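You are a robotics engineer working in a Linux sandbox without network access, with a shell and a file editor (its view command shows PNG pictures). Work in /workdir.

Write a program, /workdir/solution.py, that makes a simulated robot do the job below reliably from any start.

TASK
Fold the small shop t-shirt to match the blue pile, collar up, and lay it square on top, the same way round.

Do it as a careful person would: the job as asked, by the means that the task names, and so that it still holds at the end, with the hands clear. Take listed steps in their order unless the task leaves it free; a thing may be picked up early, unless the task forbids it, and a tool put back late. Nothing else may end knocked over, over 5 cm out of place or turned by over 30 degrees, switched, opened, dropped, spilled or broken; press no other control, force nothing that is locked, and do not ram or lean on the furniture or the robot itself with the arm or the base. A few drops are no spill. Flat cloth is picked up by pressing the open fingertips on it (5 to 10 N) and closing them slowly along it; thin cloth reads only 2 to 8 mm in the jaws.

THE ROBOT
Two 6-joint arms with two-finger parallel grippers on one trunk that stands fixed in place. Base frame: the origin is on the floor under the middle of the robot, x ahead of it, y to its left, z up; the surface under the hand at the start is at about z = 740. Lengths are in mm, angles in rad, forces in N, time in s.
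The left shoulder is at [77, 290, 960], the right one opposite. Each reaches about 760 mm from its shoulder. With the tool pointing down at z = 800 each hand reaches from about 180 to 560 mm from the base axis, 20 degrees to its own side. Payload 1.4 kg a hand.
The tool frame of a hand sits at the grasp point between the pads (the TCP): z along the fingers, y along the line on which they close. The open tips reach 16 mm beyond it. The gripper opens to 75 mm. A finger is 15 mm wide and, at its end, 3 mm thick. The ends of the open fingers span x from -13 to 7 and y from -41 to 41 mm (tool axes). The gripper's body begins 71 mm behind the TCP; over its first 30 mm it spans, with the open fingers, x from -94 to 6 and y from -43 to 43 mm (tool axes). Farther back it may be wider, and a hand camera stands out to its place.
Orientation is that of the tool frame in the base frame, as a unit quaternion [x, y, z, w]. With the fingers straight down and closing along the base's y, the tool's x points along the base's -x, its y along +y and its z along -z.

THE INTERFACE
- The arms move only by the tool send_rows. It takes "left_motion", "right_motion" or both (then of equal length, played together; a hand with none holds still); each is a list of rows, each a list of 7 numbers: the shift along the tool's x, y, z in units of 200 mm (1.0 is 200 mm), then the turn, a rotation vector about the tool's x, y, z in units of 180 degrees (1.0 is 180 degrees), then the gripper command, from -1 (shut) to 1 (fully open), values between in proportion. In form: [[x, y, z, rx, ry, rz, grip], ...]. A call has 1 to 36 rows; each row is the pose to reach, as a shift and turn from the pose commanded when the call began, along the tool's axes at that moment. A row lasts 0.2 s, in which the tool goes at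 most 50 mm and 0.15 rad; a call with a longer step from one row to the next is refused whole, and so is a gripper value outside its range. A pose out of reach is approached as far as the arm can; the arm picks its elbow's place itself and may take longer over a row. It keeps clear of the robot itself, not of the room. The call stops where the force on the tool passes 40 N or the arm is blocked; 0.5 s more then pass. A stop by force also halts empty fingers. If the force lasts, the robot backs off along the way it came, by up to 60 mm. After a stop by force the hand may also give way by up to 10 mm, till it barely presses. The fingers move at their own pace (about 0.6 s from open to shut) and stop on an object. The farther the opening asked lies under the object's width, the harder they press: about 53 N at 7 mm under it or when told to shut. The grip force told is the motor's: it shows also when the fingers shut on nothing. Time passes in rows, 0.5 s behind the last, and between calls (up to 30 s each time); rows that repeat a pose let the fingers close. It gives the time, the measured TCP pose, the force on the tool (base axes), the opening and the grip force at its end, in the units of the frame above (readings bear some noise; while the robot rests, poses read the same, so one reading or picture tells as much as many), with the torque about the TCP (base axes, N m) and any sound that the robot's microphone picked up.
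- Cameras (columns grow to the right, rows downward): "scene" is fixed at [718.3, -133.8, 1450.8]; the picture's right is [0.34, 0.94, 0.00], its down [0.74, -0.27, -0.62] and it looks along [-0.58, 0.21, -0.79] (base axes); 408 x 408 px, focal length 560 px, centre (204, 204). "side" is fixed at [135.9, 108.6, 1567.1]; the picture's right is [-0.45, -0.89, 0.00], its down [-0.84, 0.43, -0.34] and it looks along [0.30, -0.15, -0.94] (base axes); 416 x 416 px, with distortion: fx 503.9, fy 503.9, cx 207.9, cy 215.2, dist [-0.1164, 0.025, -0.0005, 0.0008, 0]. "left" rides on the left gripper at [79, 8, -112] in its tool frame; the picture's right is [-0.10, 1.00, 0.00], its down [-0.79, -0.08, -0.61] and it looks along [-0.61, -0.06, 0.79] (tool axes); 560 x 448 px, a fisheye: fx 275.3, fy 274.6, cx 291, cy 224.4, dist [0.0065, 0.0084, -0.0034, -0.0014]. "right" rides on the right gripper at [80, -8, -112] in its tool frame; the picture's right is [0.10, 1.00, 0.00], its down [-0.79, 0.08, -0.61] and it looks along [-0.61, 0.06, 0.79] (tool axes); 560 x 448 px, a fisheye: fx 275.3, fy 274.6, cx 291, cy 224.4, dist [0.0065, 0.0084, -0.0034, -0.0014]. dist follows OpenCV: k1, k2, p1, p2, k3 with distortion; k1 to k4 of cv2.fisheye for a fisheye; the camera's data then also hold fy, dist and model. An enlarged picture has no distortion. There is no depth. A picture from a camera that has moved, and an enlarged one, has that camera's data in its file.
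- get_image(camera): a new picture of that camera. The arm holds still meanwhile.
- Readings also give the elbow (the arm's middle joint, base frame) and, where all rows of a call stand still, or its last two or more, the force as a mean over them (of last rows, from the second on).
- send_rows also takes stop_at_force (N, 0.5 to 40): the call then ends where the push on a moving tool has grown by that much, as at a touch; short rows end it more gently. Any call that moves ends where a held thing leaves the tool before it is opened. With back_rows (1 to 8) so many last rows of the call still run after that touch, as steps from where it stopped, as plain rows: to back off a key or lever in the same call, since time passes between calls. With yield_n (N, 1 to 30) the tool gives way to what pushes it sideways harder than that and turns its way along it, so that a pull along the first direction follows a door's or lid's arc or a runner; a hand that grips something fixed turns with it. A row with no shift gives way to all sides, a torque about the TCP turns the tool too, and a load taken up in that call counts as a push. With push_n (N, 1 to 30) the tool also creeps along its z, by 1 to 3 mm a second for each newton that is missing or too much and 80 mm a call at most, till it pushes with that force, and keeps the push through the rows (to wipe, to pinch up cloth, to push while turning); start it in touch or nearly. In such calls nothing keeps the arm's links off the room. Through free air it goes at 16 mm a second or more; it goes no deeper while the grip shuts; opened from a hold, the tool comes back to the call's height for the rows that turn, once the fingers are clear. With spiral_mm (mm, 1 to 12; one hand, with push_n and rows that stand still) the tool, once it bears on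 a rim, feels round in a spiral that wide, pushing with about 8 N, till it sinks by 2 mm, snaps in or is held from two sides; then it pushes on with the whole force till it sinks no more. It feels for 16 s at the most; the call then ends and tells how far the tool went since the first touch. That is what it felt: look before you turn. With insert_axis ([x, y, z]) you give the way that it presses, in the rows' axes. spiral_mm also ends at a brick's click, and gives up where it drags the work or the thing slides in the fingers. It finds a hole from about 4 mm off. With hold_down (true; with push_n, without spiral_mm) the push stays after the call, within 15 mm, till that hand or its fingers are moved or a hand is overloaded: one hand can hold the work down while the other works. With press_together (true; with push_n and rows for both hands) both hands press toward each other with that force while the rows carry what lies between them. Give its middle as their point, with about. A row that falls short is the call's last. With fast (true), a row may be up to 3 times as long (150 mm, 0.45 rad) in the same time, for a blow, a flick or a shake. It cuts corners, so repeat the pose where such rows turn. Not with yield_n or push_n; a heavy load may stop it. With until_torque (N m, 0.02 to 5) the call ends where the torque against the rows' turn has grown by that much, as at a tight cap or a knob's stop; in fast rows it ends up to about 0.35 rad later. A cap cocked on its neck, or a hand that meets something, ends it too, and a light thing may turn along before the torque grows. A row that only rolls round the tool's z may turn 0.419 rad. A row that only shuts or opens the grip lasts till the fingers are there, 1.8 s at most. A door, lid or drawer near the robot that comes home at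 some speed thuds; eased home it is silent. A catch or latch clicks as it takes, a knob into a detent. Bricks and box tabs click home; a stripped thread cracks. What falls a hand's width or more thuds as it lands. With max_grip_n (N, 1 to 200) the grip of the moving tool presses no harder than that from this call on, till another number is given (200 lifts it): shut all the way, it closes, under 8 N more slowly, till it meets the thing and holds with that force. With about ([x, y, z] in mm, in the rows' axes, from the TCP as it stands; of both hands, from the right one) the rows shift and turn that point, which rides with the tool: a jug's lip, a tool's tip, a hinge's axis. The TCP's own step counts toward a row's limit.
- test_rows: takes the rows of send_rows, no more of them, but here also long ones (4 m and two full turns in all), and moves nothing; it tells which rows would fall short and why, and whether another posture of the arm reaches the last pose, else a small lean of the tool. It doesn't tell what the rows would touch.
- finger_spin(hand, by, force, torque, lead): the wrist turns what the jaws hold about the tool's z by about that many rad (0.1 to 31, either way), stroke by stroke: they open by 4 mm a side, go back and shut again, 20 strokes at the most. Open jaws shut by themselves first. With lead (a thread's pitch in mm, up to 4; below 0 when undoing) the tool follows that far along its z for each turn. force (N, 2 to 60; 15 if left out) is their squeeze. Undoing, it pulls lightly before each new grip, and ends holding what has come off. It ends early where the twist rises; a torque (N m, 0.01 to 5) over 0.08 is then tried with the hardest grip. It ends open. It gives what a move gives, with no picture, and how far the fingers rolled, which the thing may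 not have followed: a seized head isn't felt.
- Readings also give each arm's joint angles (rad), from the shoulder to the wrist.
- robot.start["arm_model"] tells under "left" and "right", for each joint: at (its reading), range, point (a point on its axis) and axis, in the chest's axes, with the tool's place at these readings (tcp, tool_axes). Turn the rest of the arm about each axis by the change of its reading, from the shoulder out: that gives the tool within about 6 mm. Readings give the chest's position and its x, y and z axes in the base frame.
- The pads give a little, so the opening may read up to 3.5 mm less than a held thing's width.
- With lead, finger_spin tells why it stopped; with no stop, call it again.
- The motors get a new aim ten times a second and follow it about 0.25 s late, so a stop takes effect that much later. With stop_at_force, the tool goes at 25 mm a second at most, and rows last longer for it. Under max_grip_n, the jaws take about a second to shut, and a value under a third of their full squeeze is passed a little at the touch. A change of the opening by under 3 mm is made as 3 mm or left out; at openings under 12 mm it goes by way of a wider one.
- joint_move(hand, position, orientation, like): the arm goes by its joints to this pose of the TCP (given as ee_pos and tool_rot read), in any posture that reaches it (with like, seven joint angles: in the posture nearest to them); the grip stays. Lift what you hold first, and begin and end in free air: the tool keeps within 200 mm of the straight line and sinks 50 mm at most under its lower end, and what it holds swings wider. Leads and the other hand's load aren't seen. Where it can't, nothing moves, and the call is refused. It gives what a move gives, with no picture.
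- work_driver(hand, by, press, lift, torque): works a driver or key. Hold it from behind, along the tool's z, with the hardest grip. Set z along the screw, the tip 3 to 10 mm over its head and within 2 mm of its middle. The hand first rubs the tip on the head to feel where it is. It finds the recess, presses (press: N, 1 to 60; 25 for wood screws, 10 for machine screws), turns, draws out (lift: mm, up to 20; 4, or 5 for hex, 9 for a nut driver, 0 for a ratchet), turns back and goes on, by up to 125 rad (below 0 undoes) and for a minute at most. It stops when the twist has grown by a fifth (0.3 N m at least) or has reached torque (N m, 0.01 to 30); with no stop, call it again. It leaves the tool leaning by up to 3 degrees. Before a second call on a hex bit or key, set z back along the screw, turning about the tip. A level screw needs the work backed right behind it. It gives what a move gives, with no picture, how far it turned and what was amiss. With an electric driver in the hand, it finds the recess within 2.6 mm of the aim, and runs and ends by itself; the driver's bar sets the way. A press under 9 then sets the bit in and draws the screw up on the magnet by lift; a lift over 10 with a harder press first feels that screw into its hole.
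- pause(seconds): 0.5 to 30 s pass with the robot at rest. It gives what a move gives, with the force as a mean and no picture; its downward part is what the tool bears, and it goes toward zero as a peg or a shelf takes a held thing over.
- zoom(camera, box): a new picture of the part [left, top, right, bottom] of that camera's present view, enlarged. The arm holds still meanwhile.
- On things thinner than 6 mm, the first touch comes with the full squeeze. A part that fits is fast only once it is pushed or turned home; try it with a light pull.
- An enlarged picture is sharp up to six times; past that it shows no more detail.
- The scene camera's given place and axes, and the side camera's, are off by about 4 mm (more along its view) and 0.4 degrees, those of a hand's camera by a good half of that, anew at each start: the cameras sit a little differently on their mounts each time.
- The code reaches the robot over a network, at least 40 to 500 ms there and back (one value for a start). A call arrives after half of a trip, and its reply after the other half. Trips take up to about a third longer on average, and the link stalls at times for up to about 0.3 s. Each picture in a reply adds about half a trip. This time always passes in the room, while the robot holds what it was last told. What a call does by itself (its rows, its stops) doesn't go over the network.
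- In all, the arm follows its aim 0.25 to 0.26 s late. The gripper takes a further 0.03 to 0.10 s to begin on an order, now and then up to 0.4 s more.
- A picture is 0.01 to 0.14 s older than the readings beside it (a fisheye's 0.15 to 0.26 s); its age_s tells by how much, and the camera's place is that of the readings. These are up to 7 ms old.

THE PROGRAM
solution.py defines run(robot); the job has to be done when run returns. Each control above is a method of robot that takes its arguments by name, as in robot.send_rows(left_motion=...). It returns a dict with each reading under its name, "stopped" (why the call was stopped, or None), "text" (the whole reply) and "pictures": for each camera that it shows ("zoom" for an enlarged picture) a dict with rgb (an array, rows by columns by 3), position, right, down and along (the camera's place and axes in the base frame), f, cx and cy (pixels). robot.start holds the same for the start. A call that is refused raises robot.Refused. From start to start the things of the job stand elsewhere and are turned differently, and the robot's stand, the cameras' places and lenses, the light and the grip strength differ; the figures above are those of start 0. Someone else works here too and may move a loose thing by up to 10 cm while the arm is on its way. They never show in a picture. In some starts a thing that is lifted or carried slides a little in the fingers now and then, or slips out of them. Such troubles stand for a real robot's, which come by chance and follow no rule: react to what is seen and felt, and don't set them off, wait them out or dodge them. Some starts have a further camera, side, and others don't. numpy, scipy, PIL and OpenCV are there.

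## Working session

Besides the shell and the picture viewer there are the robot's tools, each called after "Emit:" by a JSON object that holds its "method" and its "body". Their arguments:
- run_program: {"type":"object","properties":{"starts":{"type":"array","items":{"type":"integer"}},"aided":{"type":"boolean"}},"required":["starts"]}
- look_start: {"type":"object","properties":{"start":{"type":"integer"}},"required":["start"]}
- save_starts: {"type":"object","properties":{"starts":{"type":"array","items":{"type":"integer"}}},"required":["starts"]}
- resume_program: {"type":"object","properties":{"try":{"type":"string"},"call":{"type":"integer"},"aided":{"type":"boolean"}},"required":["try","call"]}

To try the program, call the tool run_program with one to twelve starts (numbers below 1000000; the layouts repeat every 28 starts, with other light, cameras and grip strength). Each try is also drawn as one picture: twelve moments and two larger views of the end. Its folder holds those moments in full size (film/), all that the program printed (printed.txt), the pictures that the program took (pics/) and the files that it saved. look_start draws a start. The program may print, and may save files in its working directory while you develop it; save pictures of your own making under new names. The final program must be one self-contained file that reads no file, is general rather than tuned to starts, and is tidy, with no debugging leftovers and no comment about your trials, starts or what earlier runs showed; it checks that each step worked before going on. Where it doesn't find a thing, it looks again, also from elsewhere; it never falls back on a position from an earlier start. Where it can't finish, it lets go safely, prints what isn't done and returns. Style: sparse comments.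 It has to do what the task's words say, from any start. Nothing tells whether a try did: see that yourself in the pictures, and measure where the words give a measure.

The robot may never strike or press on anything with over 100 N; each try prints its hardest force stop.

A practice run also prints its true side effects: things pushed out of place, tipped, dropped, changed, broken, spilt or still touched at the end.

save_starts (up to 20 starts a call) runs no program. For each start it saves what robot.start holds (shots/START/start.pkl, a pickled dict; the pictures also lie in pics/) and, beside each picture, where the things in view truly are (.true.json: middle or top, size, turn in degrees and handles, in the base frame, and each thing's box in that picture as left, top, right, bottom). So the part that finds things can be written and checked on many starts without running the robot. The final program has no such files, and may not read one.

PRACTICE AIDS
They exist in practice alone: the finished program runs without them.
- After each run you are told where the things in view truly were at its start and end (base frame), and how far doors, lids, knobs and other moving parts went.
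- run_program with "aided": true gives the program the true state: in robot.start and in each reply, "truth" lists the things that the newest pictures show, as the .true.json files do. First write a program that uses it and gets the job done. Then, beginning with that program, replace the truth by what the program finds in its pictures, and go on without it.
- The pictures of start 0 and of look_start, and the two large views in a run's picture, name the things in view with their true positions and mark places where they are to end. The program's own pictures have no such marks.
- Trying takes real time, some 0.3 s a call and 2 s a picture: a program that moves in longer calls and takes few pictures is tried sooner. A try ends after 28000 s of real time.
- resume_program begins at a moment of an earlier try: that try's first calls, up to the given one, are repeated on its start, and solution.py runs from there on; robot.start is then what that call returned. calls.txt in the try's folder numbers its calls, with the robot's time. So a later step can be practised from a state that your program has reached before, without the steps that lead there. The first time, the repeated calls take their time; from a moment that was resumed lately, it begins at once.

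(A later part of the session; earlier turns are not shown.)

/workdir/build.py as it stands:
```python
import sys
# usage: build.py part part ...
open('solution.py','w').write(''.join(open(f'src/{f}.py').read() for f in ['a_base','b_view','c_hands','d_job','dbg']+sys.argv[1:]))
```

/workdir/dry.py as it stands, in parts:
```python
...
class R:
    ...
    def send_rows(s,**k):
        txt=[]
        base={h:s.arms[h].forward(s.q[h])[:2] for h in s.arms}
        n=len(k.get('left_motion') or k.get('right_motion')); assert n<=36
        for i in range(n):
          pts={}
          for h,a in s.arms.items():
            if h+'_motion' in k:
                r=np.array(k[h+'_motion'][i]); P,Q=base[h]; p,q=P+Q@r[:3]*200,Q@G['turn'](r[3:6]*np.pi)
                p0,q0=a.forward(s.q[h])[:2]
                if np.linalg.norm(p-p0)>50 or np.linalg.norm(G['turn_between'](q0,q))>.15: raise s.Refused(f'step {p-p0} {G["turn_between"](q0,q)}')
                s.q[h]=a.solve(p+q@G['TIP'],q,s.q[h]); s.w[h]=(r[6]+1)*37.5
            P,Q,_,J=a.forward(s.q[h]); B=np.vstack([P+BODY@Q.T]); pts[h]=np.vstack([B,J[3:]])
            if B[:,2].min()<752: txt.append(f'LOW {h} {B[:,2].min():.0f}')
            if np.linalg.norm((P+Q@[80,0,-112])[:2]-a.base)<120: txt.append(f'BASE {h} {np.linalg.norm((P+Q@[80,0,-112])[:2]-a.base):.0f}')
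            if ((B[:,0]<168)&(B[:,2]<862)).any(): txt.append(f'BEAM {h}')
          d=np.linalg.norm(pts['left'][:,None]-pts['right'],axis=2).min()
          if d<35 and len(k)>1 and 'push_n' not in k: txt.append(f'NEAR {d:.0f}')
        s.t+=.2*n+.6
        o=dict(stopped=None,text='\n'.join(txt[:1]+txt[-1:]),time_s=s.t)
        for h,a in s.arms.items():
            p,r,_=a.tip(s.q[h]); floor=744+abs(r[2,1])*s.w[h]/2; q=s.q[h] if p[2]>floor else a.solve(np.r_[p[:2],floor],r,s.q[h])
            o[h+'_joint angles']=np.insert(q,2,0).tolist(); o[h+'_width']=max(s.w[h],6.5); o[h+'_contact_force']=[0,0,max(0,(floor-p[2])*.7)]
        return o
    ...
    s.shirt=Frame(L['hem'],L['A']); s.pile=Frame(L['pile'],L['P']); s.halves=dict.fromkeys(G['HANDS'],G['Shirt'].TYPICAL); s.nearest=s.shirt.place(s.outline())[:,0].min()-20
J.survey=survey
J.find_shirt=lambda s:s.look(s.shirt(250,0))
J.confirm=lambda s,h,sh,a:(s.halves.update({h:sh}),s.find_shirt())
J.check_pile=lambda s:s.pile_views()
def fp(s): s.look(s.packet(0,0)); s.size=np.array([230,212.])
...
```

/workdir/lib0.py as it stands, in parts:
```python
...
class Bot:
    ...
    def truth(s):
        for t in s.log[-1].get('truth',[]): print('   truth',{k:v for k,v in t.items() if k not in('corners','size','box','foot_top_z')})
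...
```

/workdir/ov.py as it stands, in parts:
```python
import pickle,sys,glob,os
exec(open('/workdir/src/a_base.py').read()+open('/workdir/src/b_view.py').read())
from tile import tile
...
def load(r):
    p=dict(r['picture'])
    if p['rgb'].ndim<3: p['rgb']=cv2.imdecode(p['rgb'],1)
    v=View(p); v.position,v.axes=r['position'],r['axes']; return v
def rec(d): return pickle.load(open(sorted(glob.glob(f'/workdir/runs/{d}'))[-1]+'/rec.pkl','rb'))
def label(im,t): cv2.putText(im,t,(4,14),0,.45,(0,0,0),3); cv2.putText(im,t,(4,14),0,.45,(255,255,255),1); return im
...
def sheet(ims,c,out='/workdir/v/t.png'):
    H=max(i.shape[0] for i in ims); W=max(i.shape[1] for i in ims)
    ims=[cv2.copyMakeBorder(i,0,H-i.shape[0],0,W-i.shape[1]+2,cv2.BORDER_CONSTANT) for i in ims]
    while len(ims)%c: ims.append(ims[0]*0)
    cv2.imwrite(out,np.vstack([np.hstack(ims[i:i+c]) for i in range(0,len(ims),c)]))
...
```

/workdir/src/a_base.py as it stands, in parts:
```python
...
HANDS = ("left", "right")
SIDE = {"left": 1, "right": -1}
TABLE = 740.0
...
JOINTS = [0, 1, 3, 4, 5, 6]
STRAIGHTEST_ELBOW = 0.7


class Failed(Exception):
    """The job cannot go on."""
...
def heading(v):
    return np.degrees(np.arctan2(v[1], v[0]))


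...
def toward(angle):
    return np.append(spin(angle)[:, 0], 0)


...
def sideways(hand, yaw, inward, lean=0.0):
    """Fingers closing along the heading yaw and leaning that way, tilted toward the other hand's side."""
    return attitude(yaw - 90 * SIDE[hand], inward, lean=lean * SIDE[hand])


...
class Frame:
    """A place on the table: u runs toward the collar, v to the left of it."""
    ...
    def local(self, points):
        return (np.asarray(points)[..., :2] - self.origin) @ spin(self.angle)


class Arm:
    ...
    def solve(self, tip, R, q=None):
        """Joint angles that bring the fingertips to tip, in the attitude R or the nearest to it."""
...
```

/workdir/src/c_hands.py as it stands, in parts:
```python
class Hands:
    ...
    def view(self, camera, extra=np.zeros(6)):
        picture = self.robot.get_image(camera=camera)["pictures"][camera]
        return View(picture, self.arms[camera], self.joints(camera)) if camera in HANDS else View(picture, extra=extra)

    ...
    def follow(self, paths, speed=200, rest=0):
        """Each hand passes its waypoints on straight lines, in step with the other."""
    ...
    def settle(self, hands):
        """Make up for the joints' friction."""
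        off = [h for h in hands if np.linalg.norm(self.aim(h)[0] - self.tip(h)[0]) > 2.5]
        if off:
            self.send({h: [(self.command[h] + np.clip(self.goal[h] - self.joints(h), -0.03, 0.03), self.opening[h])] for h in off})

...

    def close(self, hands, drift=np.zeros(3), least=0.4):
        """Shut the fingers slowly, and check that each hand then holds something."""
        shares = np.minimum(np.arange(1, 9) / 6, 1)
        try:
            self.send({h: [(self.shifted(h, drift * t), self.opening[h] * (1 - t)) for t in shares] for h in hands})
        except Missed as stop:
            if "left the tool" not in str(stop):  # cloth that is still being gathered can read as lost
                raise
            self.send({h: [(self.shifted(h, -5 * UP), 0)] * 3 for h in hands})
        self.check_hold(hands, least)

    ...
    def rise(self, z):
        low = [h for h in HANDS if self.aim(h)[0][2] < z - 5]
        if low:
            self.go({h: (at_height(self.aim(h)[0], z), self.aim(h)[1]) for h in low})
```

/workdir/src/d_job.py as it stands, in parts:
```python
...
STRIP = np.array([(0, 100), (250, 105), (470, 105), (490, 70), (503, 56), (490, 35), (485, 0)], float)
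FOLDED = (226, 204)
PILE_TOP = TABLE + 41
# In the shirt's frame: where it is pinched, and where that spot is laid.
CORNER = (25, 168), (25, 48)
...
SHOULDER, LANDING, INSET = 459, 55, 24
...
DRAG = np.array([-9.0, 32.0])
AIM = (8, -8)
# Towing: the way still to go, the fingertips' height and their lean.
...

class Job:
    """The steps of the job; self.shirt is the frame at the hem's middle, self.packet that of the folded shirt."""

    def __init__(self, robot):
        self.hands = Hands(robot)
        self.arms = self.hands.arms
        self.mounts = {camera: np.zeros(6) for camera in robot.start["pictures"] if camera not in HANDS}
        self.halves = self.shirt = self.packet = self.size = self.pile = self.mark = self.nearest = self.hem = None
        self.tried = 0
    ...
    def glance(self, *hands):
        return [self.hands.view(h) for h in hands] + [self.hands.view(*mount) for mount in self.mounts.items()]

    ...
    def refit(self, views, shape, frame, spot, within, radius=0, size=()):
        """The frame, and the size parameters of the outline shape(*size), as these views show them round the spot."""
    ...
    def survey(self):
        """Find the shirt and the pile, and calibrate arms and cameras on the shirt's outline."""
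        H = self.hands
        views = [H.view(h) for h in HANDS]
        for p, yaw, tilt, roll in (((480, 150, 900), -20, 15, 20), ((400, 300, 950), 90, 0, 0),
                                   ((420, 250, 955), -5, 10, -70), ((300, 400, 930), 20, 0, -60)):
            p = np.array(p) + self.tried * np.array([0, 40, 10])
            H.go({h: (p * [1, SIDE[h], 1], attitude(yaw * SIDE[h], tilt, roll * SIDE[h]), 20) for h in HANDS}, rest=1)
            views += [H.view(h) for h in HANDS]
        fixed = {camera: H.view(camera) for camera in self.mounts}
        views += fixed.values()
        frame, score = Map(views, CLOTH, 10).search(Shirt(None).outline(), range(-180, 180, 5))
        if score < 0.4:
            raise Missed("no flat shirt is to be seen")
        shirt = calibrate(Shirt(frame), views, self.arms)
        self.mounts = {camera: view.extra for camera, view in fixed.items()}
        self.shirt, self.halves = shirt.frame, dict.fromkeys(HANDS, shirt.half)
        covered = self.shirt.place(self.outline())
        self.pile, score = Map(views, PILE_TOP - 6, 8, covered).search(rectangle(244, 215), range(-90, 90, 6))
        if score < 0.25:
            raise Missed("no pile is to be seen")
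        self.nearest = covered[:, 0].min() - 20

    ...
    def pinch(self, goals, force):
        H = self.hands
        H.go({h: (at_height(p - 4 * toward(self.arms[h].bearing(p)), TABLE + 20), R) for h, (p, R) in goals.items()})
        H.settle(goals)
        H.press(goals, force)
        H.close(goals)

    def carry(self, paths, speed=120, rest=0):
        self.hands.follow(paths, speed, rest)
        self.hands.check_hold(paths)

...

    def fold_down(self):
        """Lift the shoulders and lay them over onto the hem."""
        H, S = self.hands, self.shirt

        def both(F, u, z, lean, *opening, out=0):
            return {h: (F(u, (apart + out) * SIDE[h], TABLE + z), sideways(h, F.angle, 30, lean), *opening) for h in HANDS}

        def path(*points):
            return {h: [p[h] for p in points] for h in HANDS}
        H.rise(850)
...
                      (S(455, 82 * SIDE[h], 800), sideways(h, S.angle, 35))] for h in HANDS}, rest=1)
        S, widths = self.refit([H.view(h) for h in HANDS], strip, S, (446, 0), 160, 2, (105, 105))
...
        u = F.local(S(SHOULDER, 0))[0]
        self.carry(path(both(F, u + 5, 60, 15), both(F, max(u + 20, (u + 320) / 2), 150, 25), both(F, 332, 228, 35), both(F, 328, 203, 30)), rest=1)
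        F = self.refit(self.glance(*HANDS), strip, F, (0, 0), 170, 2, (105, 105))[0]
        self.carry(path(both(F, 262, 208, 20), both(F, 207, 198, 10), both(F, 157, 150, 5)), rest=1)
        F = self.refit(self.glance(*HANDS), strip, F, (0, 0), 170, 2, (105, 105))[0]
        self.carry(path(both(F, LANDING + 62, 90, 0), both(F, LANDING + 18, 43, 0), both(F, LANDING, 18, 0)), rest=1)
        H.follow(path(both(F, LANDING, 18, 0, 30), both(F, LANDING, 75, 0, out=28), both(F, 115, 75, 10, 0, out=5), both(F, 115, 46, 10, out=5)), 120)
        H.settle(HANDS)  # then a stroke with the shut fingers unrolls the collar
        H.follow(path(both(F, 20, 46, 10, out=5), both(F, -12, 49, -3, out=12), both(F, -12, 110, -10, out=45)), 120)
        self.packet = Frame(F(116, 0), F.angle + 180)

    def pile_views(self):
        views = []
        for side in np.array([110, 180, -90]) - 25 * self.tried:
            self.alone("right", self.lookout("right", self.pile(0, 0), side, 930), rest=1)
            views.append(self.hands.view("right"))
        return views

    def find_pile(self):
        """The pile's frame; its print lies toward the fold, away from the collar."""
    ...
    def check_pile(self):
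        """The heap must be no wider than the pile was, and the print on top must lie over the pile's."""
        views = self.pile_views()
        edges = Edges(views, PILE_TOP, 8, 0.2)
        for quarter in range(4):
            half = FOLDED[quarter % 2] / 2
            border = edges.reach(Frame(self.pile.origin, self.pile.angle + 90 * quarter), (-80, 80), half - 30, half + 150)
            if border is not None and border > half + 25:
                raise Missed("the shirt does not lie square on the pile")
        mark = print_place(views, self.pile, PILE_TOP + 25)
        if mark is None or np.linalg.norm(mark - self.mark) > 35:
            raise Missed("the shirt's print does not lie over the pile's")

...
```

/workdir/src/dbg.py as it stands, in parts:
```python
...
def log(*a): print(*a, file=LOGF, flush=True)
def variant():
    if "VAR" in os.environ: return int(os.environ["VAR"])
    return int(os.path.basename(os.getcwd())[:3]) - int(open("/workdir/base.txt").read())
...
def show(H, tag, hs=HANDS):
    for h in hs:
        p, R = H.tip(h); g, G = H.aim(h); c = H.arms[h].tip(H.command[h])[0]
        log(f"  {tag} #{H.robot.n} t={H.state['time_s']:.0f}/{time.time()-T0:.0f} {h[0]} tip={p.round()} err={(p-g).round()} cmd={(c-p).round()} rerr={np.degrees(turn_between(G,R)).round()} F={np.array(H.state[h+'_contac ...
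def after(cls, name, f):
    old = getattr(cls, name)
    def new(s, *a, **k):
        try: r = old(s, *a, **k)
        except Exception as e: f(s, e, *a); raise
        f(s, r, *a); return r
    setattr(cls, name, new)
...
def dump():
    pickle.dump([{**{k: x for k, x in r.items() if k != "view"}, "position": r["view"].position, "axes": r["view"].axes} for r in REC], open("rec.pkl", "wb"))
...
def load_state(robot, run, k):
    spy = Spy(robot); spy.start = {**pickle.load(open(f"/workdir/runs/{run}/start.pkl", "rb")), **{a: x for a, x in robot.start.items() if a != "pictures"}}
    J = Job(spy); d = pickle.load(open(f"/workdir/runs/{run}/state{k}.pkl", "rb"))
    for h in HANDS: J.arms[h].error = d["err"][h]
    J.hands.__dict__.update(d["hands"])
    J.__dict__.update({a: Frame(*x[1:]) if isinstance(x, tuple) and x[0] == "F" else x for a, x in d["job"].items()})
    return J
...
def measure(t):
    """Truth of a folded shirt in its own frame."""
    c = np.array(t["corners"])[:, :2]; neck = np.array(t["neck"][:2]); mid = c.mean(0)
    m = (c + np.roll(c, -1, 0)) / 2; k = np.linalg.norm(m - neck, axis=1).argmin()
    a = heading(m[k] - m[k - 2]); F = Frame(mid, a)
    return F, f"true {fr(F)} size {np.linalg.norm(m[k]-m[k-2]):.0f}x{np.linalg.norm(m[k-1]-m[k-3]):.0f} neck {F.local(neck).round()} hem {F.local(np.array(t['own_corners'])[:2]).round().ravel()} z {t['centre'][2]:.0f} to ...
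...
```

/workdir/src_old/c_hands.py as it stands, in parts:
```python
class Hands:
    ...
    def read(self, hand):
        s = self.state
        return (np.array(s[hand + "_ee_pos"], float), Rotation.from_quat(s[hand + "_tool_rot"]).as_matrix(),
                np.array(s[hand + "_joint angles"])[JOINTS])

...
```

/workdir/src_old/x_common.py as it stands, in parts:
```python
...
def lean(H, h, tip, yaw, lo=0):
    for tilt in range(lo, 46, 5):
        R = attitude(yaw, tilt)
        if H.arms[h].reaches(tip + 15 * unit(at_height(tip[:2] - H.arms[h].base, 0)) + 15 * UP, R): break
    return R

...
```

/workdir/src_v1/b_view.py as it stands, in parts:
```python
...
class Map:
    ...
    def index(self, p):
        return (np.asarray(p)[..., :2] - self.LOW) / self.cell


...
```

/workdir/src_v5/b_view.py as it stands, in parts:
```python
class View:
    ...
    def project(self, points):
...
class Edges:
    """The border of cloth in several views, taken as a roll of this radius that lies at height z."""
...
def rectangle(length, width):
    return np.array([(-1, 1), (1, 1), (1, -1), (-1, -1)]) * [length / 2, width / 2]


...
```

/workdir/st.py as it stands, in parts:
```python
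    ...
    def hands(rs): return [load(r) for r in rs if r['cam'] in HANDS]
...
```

View /workdir/v/t.png

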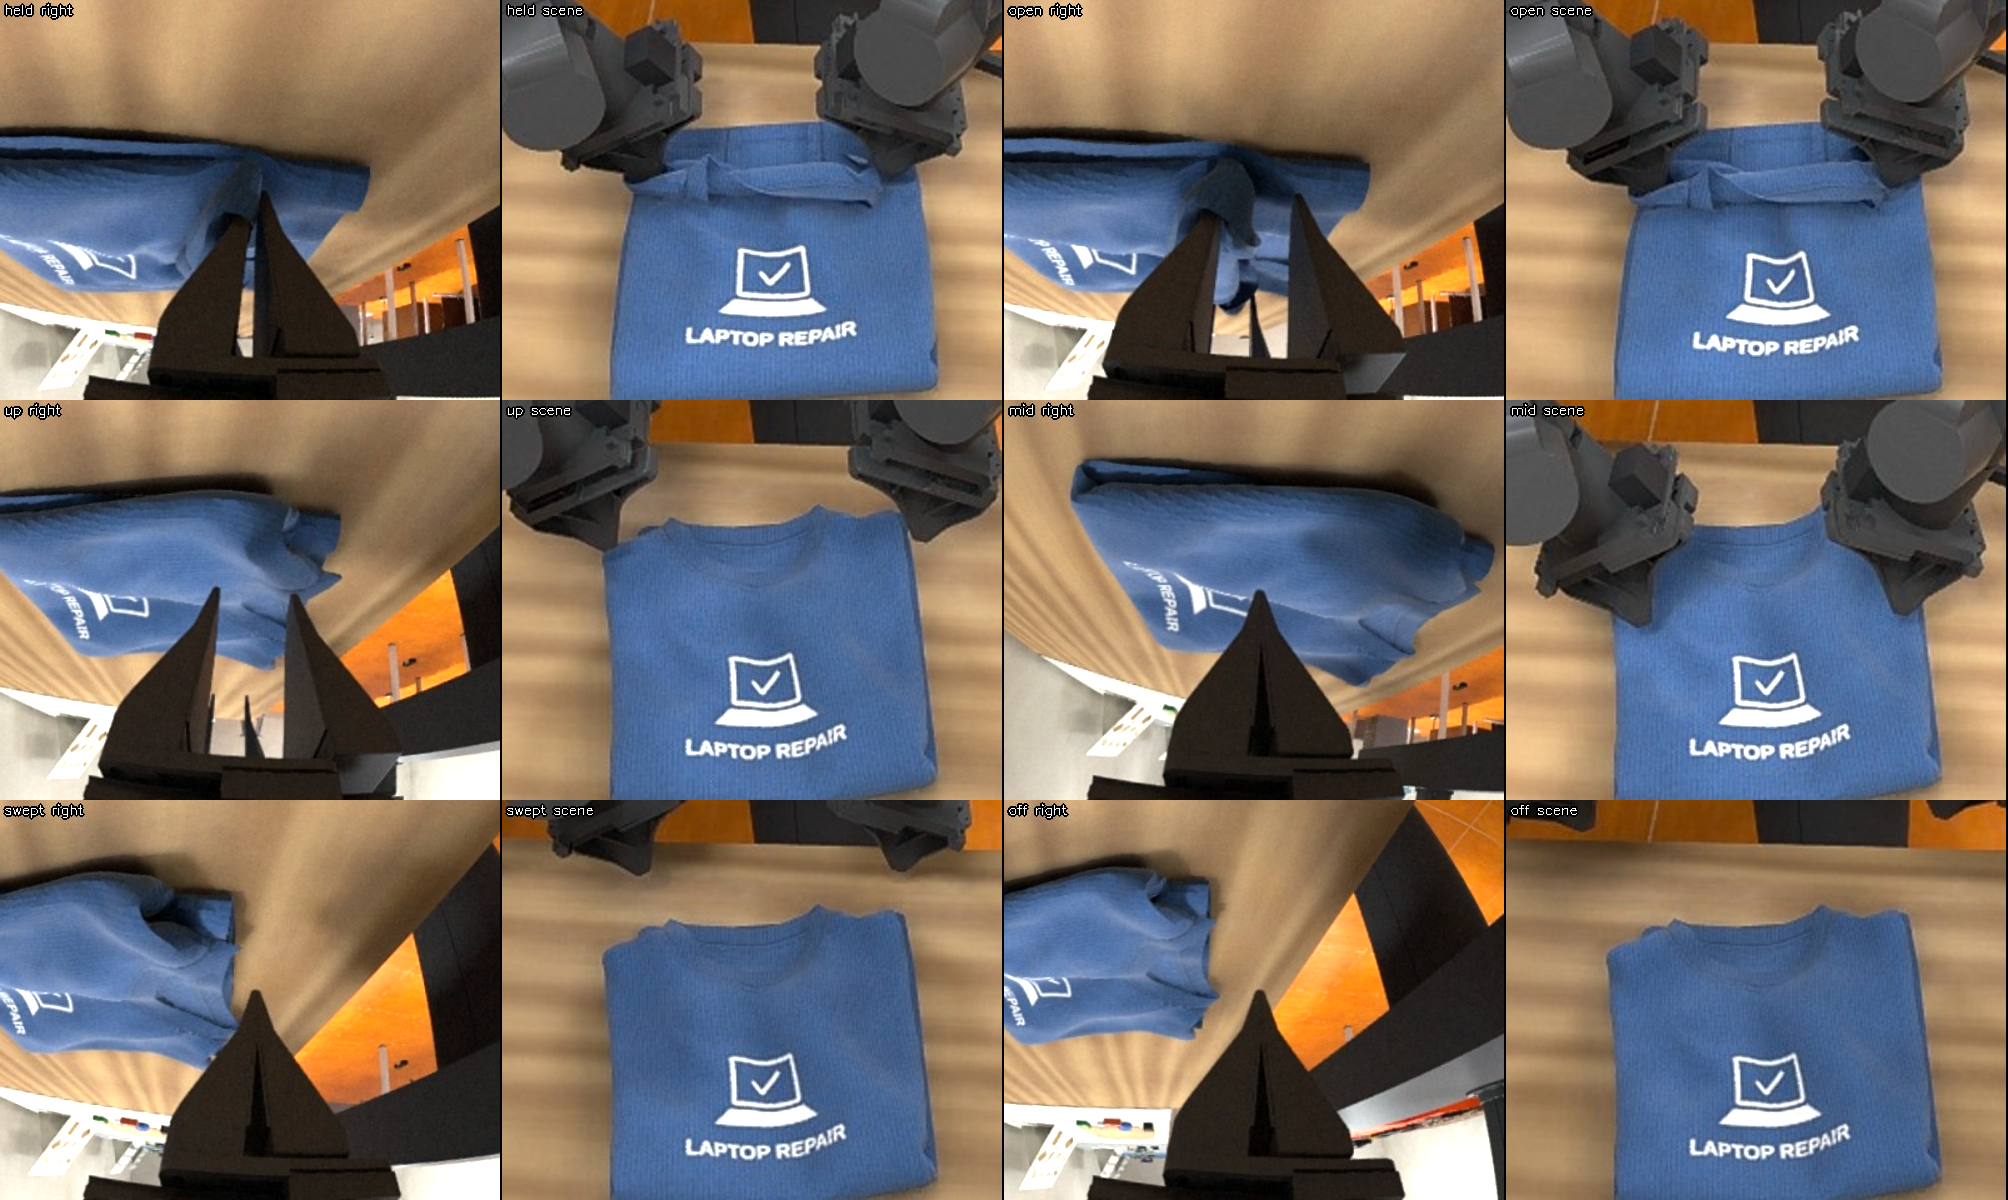

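```bash
cd /workdir && cat > src/g3.py <<'E'

def run(robot):
    J = load_state(robot, "054_start559", 7); H = J.hands
    H.opening = dict.fromkeys(HANDS, 0)
    F = Frame(J.packet(116, 0), J.packet.angle - 180)
    def snap(tag):
        TAG[0] = tag; H.view("right"); H.view("scene"); show(H, tag); t = H.robot.truth.get("shirt"); log("   ", measure(t)[1])
    def both(u, out, z, lean, *w): return {h: (F(u, (80 + out) * SIDE[h], TABLE + z), sideways(h, F.angle, 30, lean), *w) for h in HANDS}
    def path(*points): return {h: [p[h] for p in points] for h in HANDS}
    H.command = {h: H.arms[h].solve(*both(55, 0, 18, 0)[h]) for h in HANDS}; H.goal = dict(H.command)
    v = variant()
    if v == 0:
        H.follow(path(both(55, 0, 18, 0, 30), both(55, 28, 75, 0), both(115, 5, 75, 10, 0), both(115, 5, 46, 10)), 120); snap("mid")
    if v == 1:
        H.follow(path(both(55, 0, 18, 0, 30), both(55, 28, 75, 0)), 120); snap("up")
    dump()
E
python3 build.py g3; echo 56 > base.txt; cat > sn.py <<'E'
from ov import *
ims=[]
for d in sys.argv[2:]:
  for r in rec(d+'_*'):
    if r['cam'] in HANDS: im=cv2.resize(load(r).picture['rgb'][40:360,90:490,::-1],(375,300),interpolation=cv2.INTER_AREA)
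    else:
        v=load(r); x,y=v.project(np.array([[400,-20,770.]])); x,y=int(x[0]),int(y[0]); im=cv2.resize(v.picture['rgb'][max(y-100,0):y+100,max(x-125,0):x+125,::-1],(375,300),interpolation=cv2.INTER_CUBIC)
    ims.append(label(np.uint8(np.clip(im*(105/np.median(im)),0,255)),f"{d} {r['tag']} {r['cam']}"))
sheet(ims,int(sys.argv[1]))
E
```

```text
(no output)
```

Emit:
{"method": "resume_program", "body": {"try": "054_start559", "call": 146, "aided": true}}

```text
start 559: the program ran to its end; ended at 197 s after 3 calls; force stops 0; side effects: st shirt is still touched; picture: runs/056_start559/film.png
truly, at the start (base frame, mm): small shop t-shirt middle [554.0, 101.0, 742.0], its own corners (two of the hem, then the upper outer ends) [[314.0, -107.0, 742.0], [277.0, 256.0, 743.0], [652.0, 387.0, 743.0], [708.0, -159.0, 743.0]], the middle of its top edge [777.0, 124.0, 742.0], 100% lying open; folded blue t-shirt middle [510.0, -421.0, 771.0], turned -115.0 degrees; folded blue t-shirt middle [520.0, -416.0, 750.0], turned -118.0 degrees
truly, at the end (base frame, mm): small shop t-shirt middle [431.0, -11.0, 756.0], its own corners (two of the hem, then the upper outer ends) [[319.0, -52.0, 750.0], [311.0, 20.0, 754.0], [394.0, 0.0, 749.0], [399.0, -56.0, 758.0]], the middle of its top edge [378.0, -38.0, 789.0], 28% lying open; folded blue t-shirt middle [510.0, -421.0, 771.0], turned -115.0 degrees; folded blue t-shirt middle [520.0, -416.0, 750.0], turned -118.0 degrees
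```

Emit:
{"method": "resume_program", "body": {"try": "054_start559", "call": 146, "aided": true}}

```text
start 559: the program ran to its end; ended at 196 s after 3 calls; force stops 0; side effects: none; picture: runs/057_start559/film.png
truly, at the start (base frame, mm): small shop t-shirt middle [554.0, 101.0, 742.0], its own corners (two of the hem, then the upper outer ends) [[314.0, -107.0, 742.0], [277.0, 256.0, 743.0], [652.0, 387.0, 743.0], [708.0, -159.0, 743.0]], the middle of its top edge [777.0, 124.0, 742.0], 100% lying open; folded blue t-shirt middle [510.0, -421.0, 771.0], turned -115.0 degrees; folded blue t-shirt middle [520.0, -416.0, 750.0], turned -118.0 degrees
truly, at the end (base frame, mm): small shop t-shirt middle [427.0, -13.0, 752.0], its own corners (two of the hem, then the upper outer ends) [[319.0, -52.0, 750.0], [311.0, 20.0, 751.0], [394.0, 0.0, 749.0], [399.0, -56.0, 757.0]], the middle of its top edge [331.0, -45.0, 748.0], 29% lying open; folded blue t-shirt middle [510.0, -421.0, 771.0], turned -115.0 degrees; folded blue t-shirt middle [520.0, -416.0, 750.0], turned -118.0 degrees
```

```bash
cd /workdir; cat runs/05[67]_start559/log.txt | cut -c1-170; python3 sn.py 4 056 057
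```

```text
  mid #3 t=197/38 l tip=[411.  74. 795.] err=[-3. -1.  9.] cmd=[ 3.  1. -9.] rerr=[-0.  0. -1.] F=[1. 0. 2.] w=0.0
  mid #3 t=197/38 r tip=[432. -93. 796.] err=[-0.  0. 10.] cmd=[  0.  -0. -10.] rerr=[ 1. -0.  1.] F=[ 1. -0.  2.] w=2.9
    true (422,-10)@-175.3 size 221x205 neck [47. 24.] hem [106.  33. 108. -39.] z 756 top 821
  up #3 t=196/79 l tip=[357.  88. 811.] err=[ 6. -4. -4.] cmd=[-6.  4.  4.] rerr=[-0. -1.  0.] F=[ 2. -2. -1.] w=30.2
  up #3 t=196/79 r tip=[ 373. -123.  804.] err=[ -2.   0. -11.] cmd=[ 2. -0. 11.] rerr=[-1.  0. -1.] F=[-0.  1. -2.] w=29.5
    true (421,-7)@-173.3 size 219x207 neck [94. 28.] hem [107.  34. 106. -39.] z 752 top 778
```

View /workdir/v/t.png

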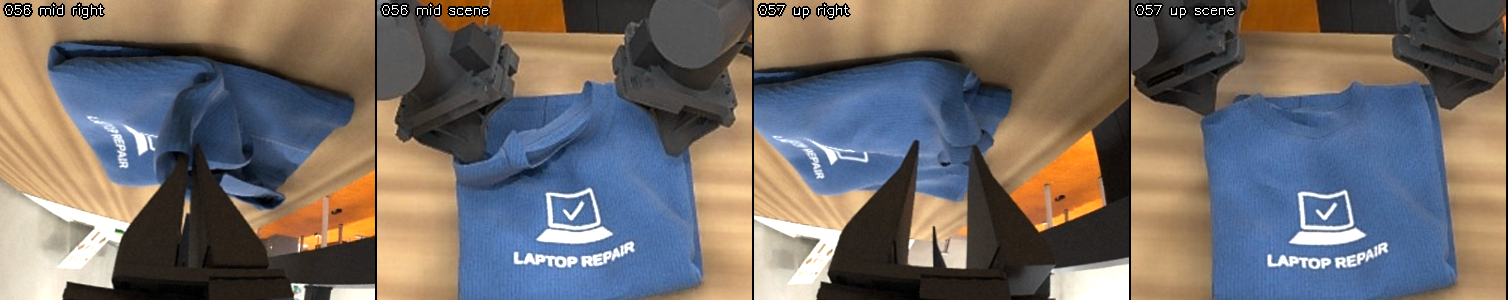

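```bash
cd /workdir && python3 - <<'E'
from ov import *
ims=[]
for d in sorted(glob.glob('runs/054_*')):
    if d[-3:] in ('548','559'): continue
    R=[r for r in pickle.load(open(d+'/rec.pkl','rb')) if r['tag']=='12'][:3]
    for r in R[:2]:
        v=load(r); c=np.array(r['truth']['pile1']['centre'],float)+[0,0,20]; x,y=v.project(c[None]); x,y=int(x[0]),int(y[0])
        im=cv2.getRectSubPix(v.picture['rgb'][:,:,::-1].copy(),(330,270),(x,y))
        ims.append(label(np.uint8(np.clip(im*(105/np.median(im)),0,255)),d[-3:]))
sheet(ims,5)
E
```

```text
(no output)
```

View /workdir/v/t.png

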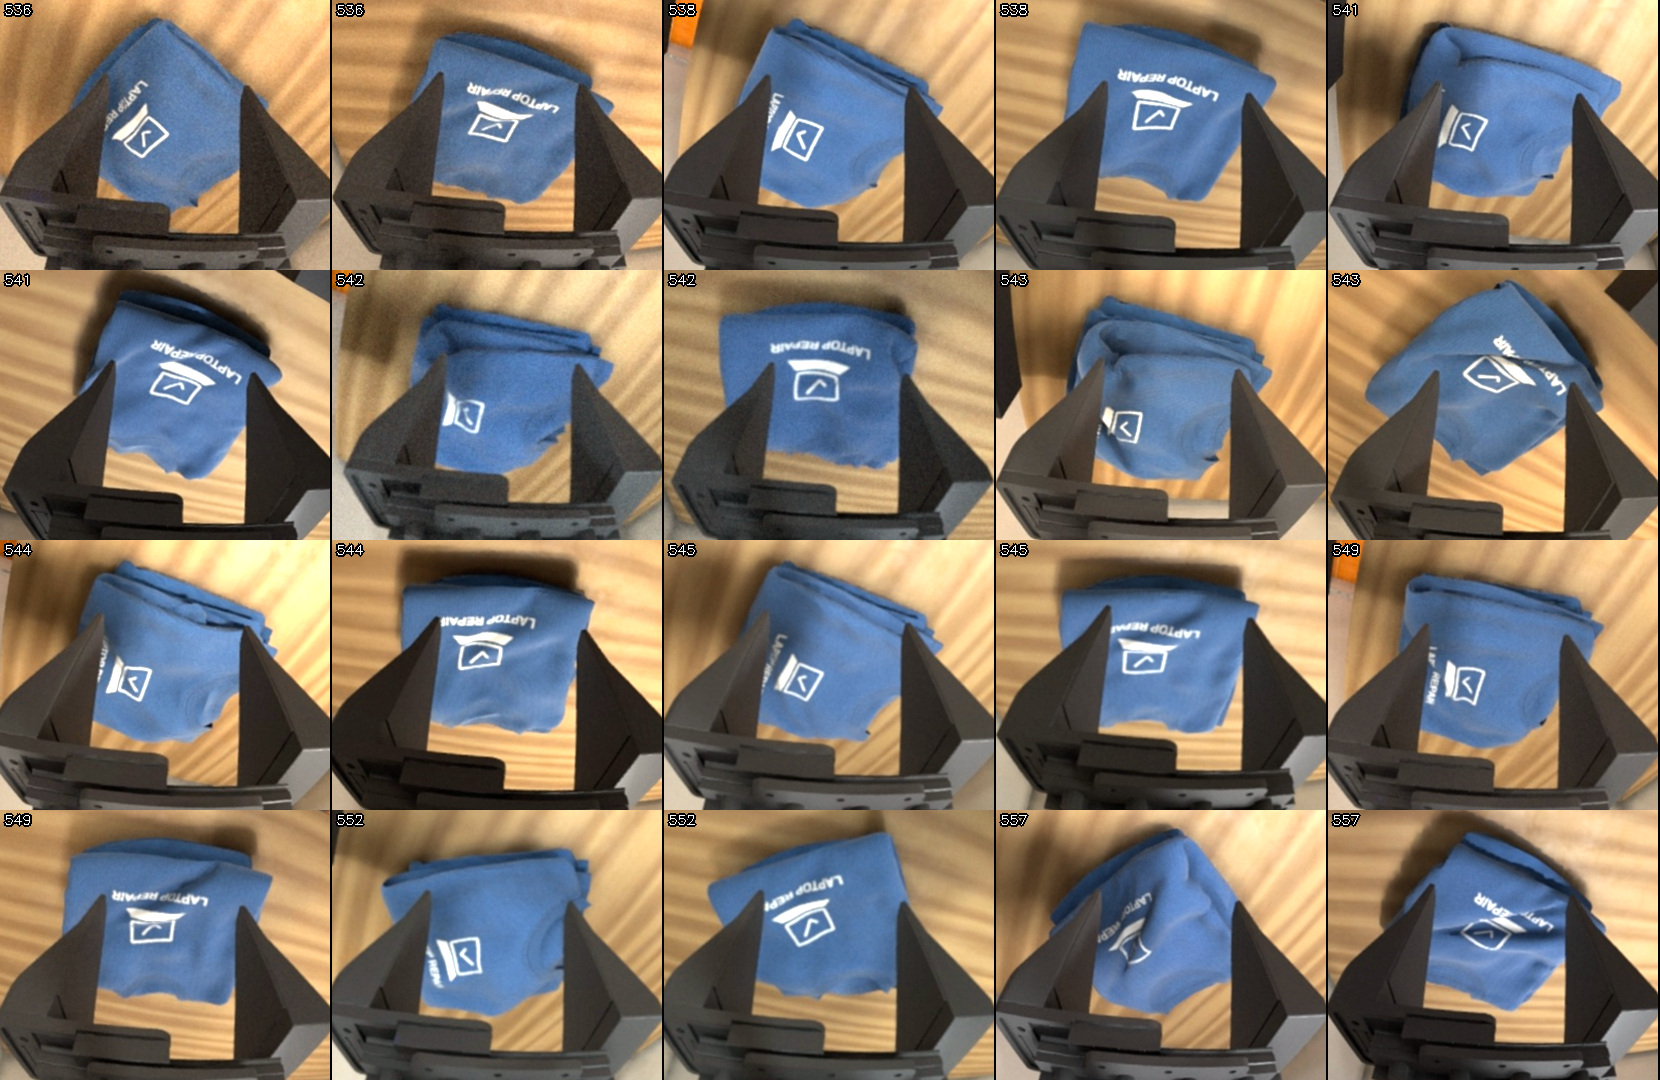

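View /workdir/runs/054_start543/film.png

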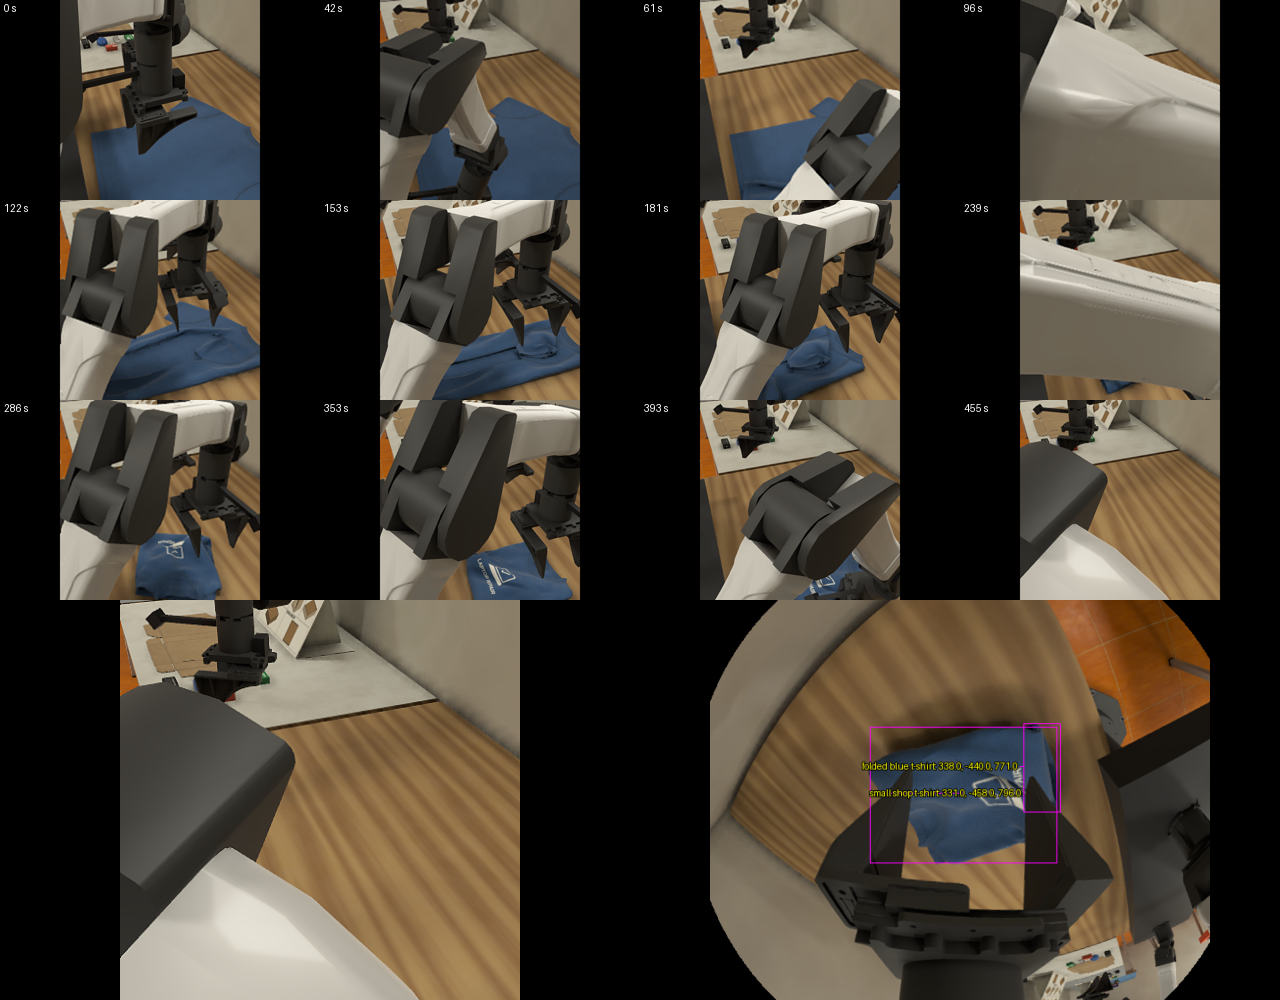

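```bash
cd /workdir && for d in runs/054_*; do echo ${d##*t} $(sed -n '/== 10/,/== 11/p' $d/log.txt | grep -E 'print' | tail -1) "|" $(sed -n '/== 12/,$p' $d/log.txt | grep -E 'reach|print ' | grep -v MISS | tr -d '\n' | sed 's/reach//g' | cut -c1-130); grep -h -E '^-- (8|10) ' $d/log.txt | sed 's/.*pile/     pile/' | tr -d '\n'; grep -h FINAL $d/log.txt | cut -c9-36; done
```

```text
536 print [-60.6 2.3] | 130 115 100 131 129 119 None 111 print [-41.6 -7.6]
     pile (464,-552)@-16.1     pile (466,-549)@-15.5 pile (469,-550)@-13.0 off [
538 print [-60.5 4.1] | 112 106 114 122 print [-48.7 -15.5]
     pile (368,-470)@-6.9     pile (369,-470)@-6.1 pile (378,-469)@-3.0 off [-
541 print [-60.5 8.2] | 113 117 109 119 print [-50.7 -2.7]
     pile (345,-468)@-4.5     pile (347,-468)@-4.0 pile (354,-469)@-2.0 off [5
542 print [-58.8 5.4] | 110 105 107 129 115 109 104 134 117 103 108 123 print [-40.4 -13.2]
     pile (403,-415)@9.2     pile (403,-416)@7.9 pile (410,-412)@11.0 off [ 
543 print [-59.8 0.4] | 113 95 108 147 114 97 109 120 print [-37.6 -26. ]
     pile (327,-442)@-13.4     pile (328,-440)@-14.0 pile (338,-440)@-10.0 off [
544 print [-58.1 3. ] | 110 105 107 126 print [-42.9 -18.2]
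     pile (404,-455)@-0.4     pile (406,-454)@-1.6 pile (414,-457)@3.0 off [-4
545 print [-56.5 5.5] | 116 105 None 126 print [-37.4 -17.5]
     pile (469,-501)@-0.4     pile (469,-500)@-0.6 pile (482,-499)@2.0 off [-3
548 print [-63. 6.7] | 108 121 None 117 print [13.2 17.1] 109 122 105 123 print [27.2 8.2] 118 120 104 120 print [10.2 14.8]
     pile (436,-368)@-13.2     pile (436,-368)@-11.8 pile (440,-367)@-8.0 off [1
549 print [-63. 1.7] | 113 113 107 123 print [-34.9 -13.8]
     pile (360,-478)@8.4     pile (361,-478)@7.4 pile (374,-472)@12.0 off [-
552 print [-61.9 4.6] | 109 117 120 120 print [-45. -6.9]
     pile (368,-469)@25.9     pile (370,-469)@25.9 pile (379,-460)@29.0 off [-
557 print [-63.1 9.2] | 117 111 106 126 print [-48.8 -0.4]
     pile (483,-425)@-29.2     pile (486,-425)@-30.3 pile (496,-420)@-28.0 off [
559 print [-61.8 8.9] | 129 145 127 140 126 157
     pile (506,-422)@-26.4     pile (504,-422)@-27.0 pile (515,-473)@-17.0 off [
```

```bash
cd /workdir && python3 - <<'E'
p='src/d_job.py'; s=open(p).read()
a=s.index("    def fold_down("); b=s.index("    def pile_views(")
s=s[:a]+'''    def fold_down(self):
        """Lift the shoulders and lay them over onto the hem."""
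        H, S = self.hands, self.shirt
        H.rise(850)
        H.follow({h: [(S(430, 160 * SIDE[h], 880), sideways(h, S.angle, 30, 10), 64),
                      (S(455, 82 * SIDE[h], 800), sideways(h, S.angle, 35))] for h in HANDS}, rest=1)
        S, widths = self.refit([H.view(h) for h in HANDS], strip, S, (446, 0), 160, 2, (105, 105))
        self.pinch({h: (S(SHOULDER, (width - INSET) * SIDE[h]), sideways(h, S.angle, 35)) for h, width in zip(HANDS, widths)}, 8)
        apart, ahead = widths.mean() - INSET + 2, heading(S(446, 0)[:2] - self.hem)
        F = Frame(self.hem + toward(ahead)[:2] * max(0, 262 + 1.8 * abs(ahead) - self.hem[0]), ahead)
        u = F.local(S(SHOULDER, 0))[0]
        self.carry(abreast(F, apart, (u + 5, 60, 15), (max(u + 20, (u + 320) / 2), 150, 25), (332, 228, 35), (328, 203, 30)), rest=1)
        for stretch in (((262, 208, 20), (207, 198, 10), (157, 150, 5)), ((LANDING + 62, 90, 0), (LANDING + 18, 43, 0), (LANDING, 18, 0))):
            F = self.refit(self.glance(*HANDS), strip, F, (0, 0), 170, 2, (105, 105))[0]
            self.carry(abreast(F, apart, *stretch), rest=1)
        self.packet = Frame(F(116, 0), F.angle + 180)
        self.let_go(F, apart)

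    def let_go(self, F, apart):
        """Draw the fingers out of the shoulders, feel that they are empty, and stroke the collar flat."""
        H = self.hands
        for _ in range(3):
            H.follow(abreast(F, apart, (LANDING, 18, 0, 30)), rest=2)
            H.follow(abreast(F, apart + 32, (LANDING, 85, 0)), 100, rest=3)
            H.follow(abreast(F, apart + 32, (LANDING, 85, 0, 0)), rest=2)
            if max(map(H.width, HANDS)) < EMPTY:
                break
            H.follow(abreast(F, apart, (LANDING, 18, 0)), 100)
        else:
            raise Failed("the cloth clings to the fingers")
        H.follow(abreast(F, apart + 5, (115, 80, 10), (115, 46, 10)), 120)
        H.settle(HANDS)
        H.follow(abreast(F, apart + 8, (20, 46, 10), (-12, 49, -3), (-12, 110, -10)), 120)

'''+s[b:]
s=s.replace('''class Job:''','''def abreast(frame, apart, *points):
    """Paths of both hands, side by side, through points of (u, height over the table, lean[, opening])."""
    return {h: [(frame(u, apart * SIDE[h], TABLE + z), sideways(h, frame.angle, 30, lean), *opening)
                for u, z, lean, *opening in points] for h in HANDS}


class Job:''')
s=s.replace("AIM = (8, -8)","AIM = (7, -4)")
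s=s.replace("FOLDED = (226, 204)\n","FOLDED = (226, 204)\nWITH_COLLAR = (244, 215)\n").replace("rectangle(244, 215)","rectangle(*WITH_COLLAR)")
s=s.replace("edges = Edges(views, PILE_TOP, 8, 0.2)","edges = Edges(views, PILE_TOP, 12, 0.2)").replace("half = FOLDED[quarter % 2] / 2","half = WITH_COLLAR[quarter % 2] / 2")
open(p,'w').write(s)
p='src/c_hands.py'; s=open(p).read()
s=s.replace("least=0.4","least=EMPTY"); open(p,'w').write(s)
p='src/a_base.py'; s=open(p).read()
s=s.replace("STRAIGHTEST_ELBOW = 0.7\n","STRAIGHTEST_ELBOW = 0.7\nEMPTY = 0.4  # shut fingers that read less hold nothing\n"); open(p,'w').write(s)
s=open('dry.py').read()
s=s.replace("o[h+'_width']=max(s.w[h],6.5)","o[h+'_width']=max(s.w[h],6.5*(not s.free))").replace("s.t=0\n","s.t=0; s.free=False\n",1)
s=s.replace("J.survey=survey","J.survey=survey\n_lg=J.let_go\ndef lg(s,*a): s.hands.robot.r.free=True; _lg(s,*a); s.hands.robot.r.free=False\nJ.let_go=lg")
open('dry.py','w').write(s)
open('src/dbg.py','a').write('''
after(Job, "let_go", lambda J, r, *a: log("  let go", r or ""))
''')
E
python3 build.py f1; time sh dryall.sh; tail -3 /tmp/dry22.txt
```

```text
-- 12 call 140 t=286/6 pics 0 shirt (82,-197)@24.1 packet (430,-25)@360.0 pile (314,-455)@-19.0
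   FINAL pile (0,0)@90.0 off [ 0. -0.] turn -180 u 0..1 v -1..0 true (0,0)@-90.0 size 1x1 neck [ 0. -0.] hem [ 0. -0.  0. -0.] z 0 top 0

real	1m4.722s
user	2m5.679s
sys	0m0.996s
```

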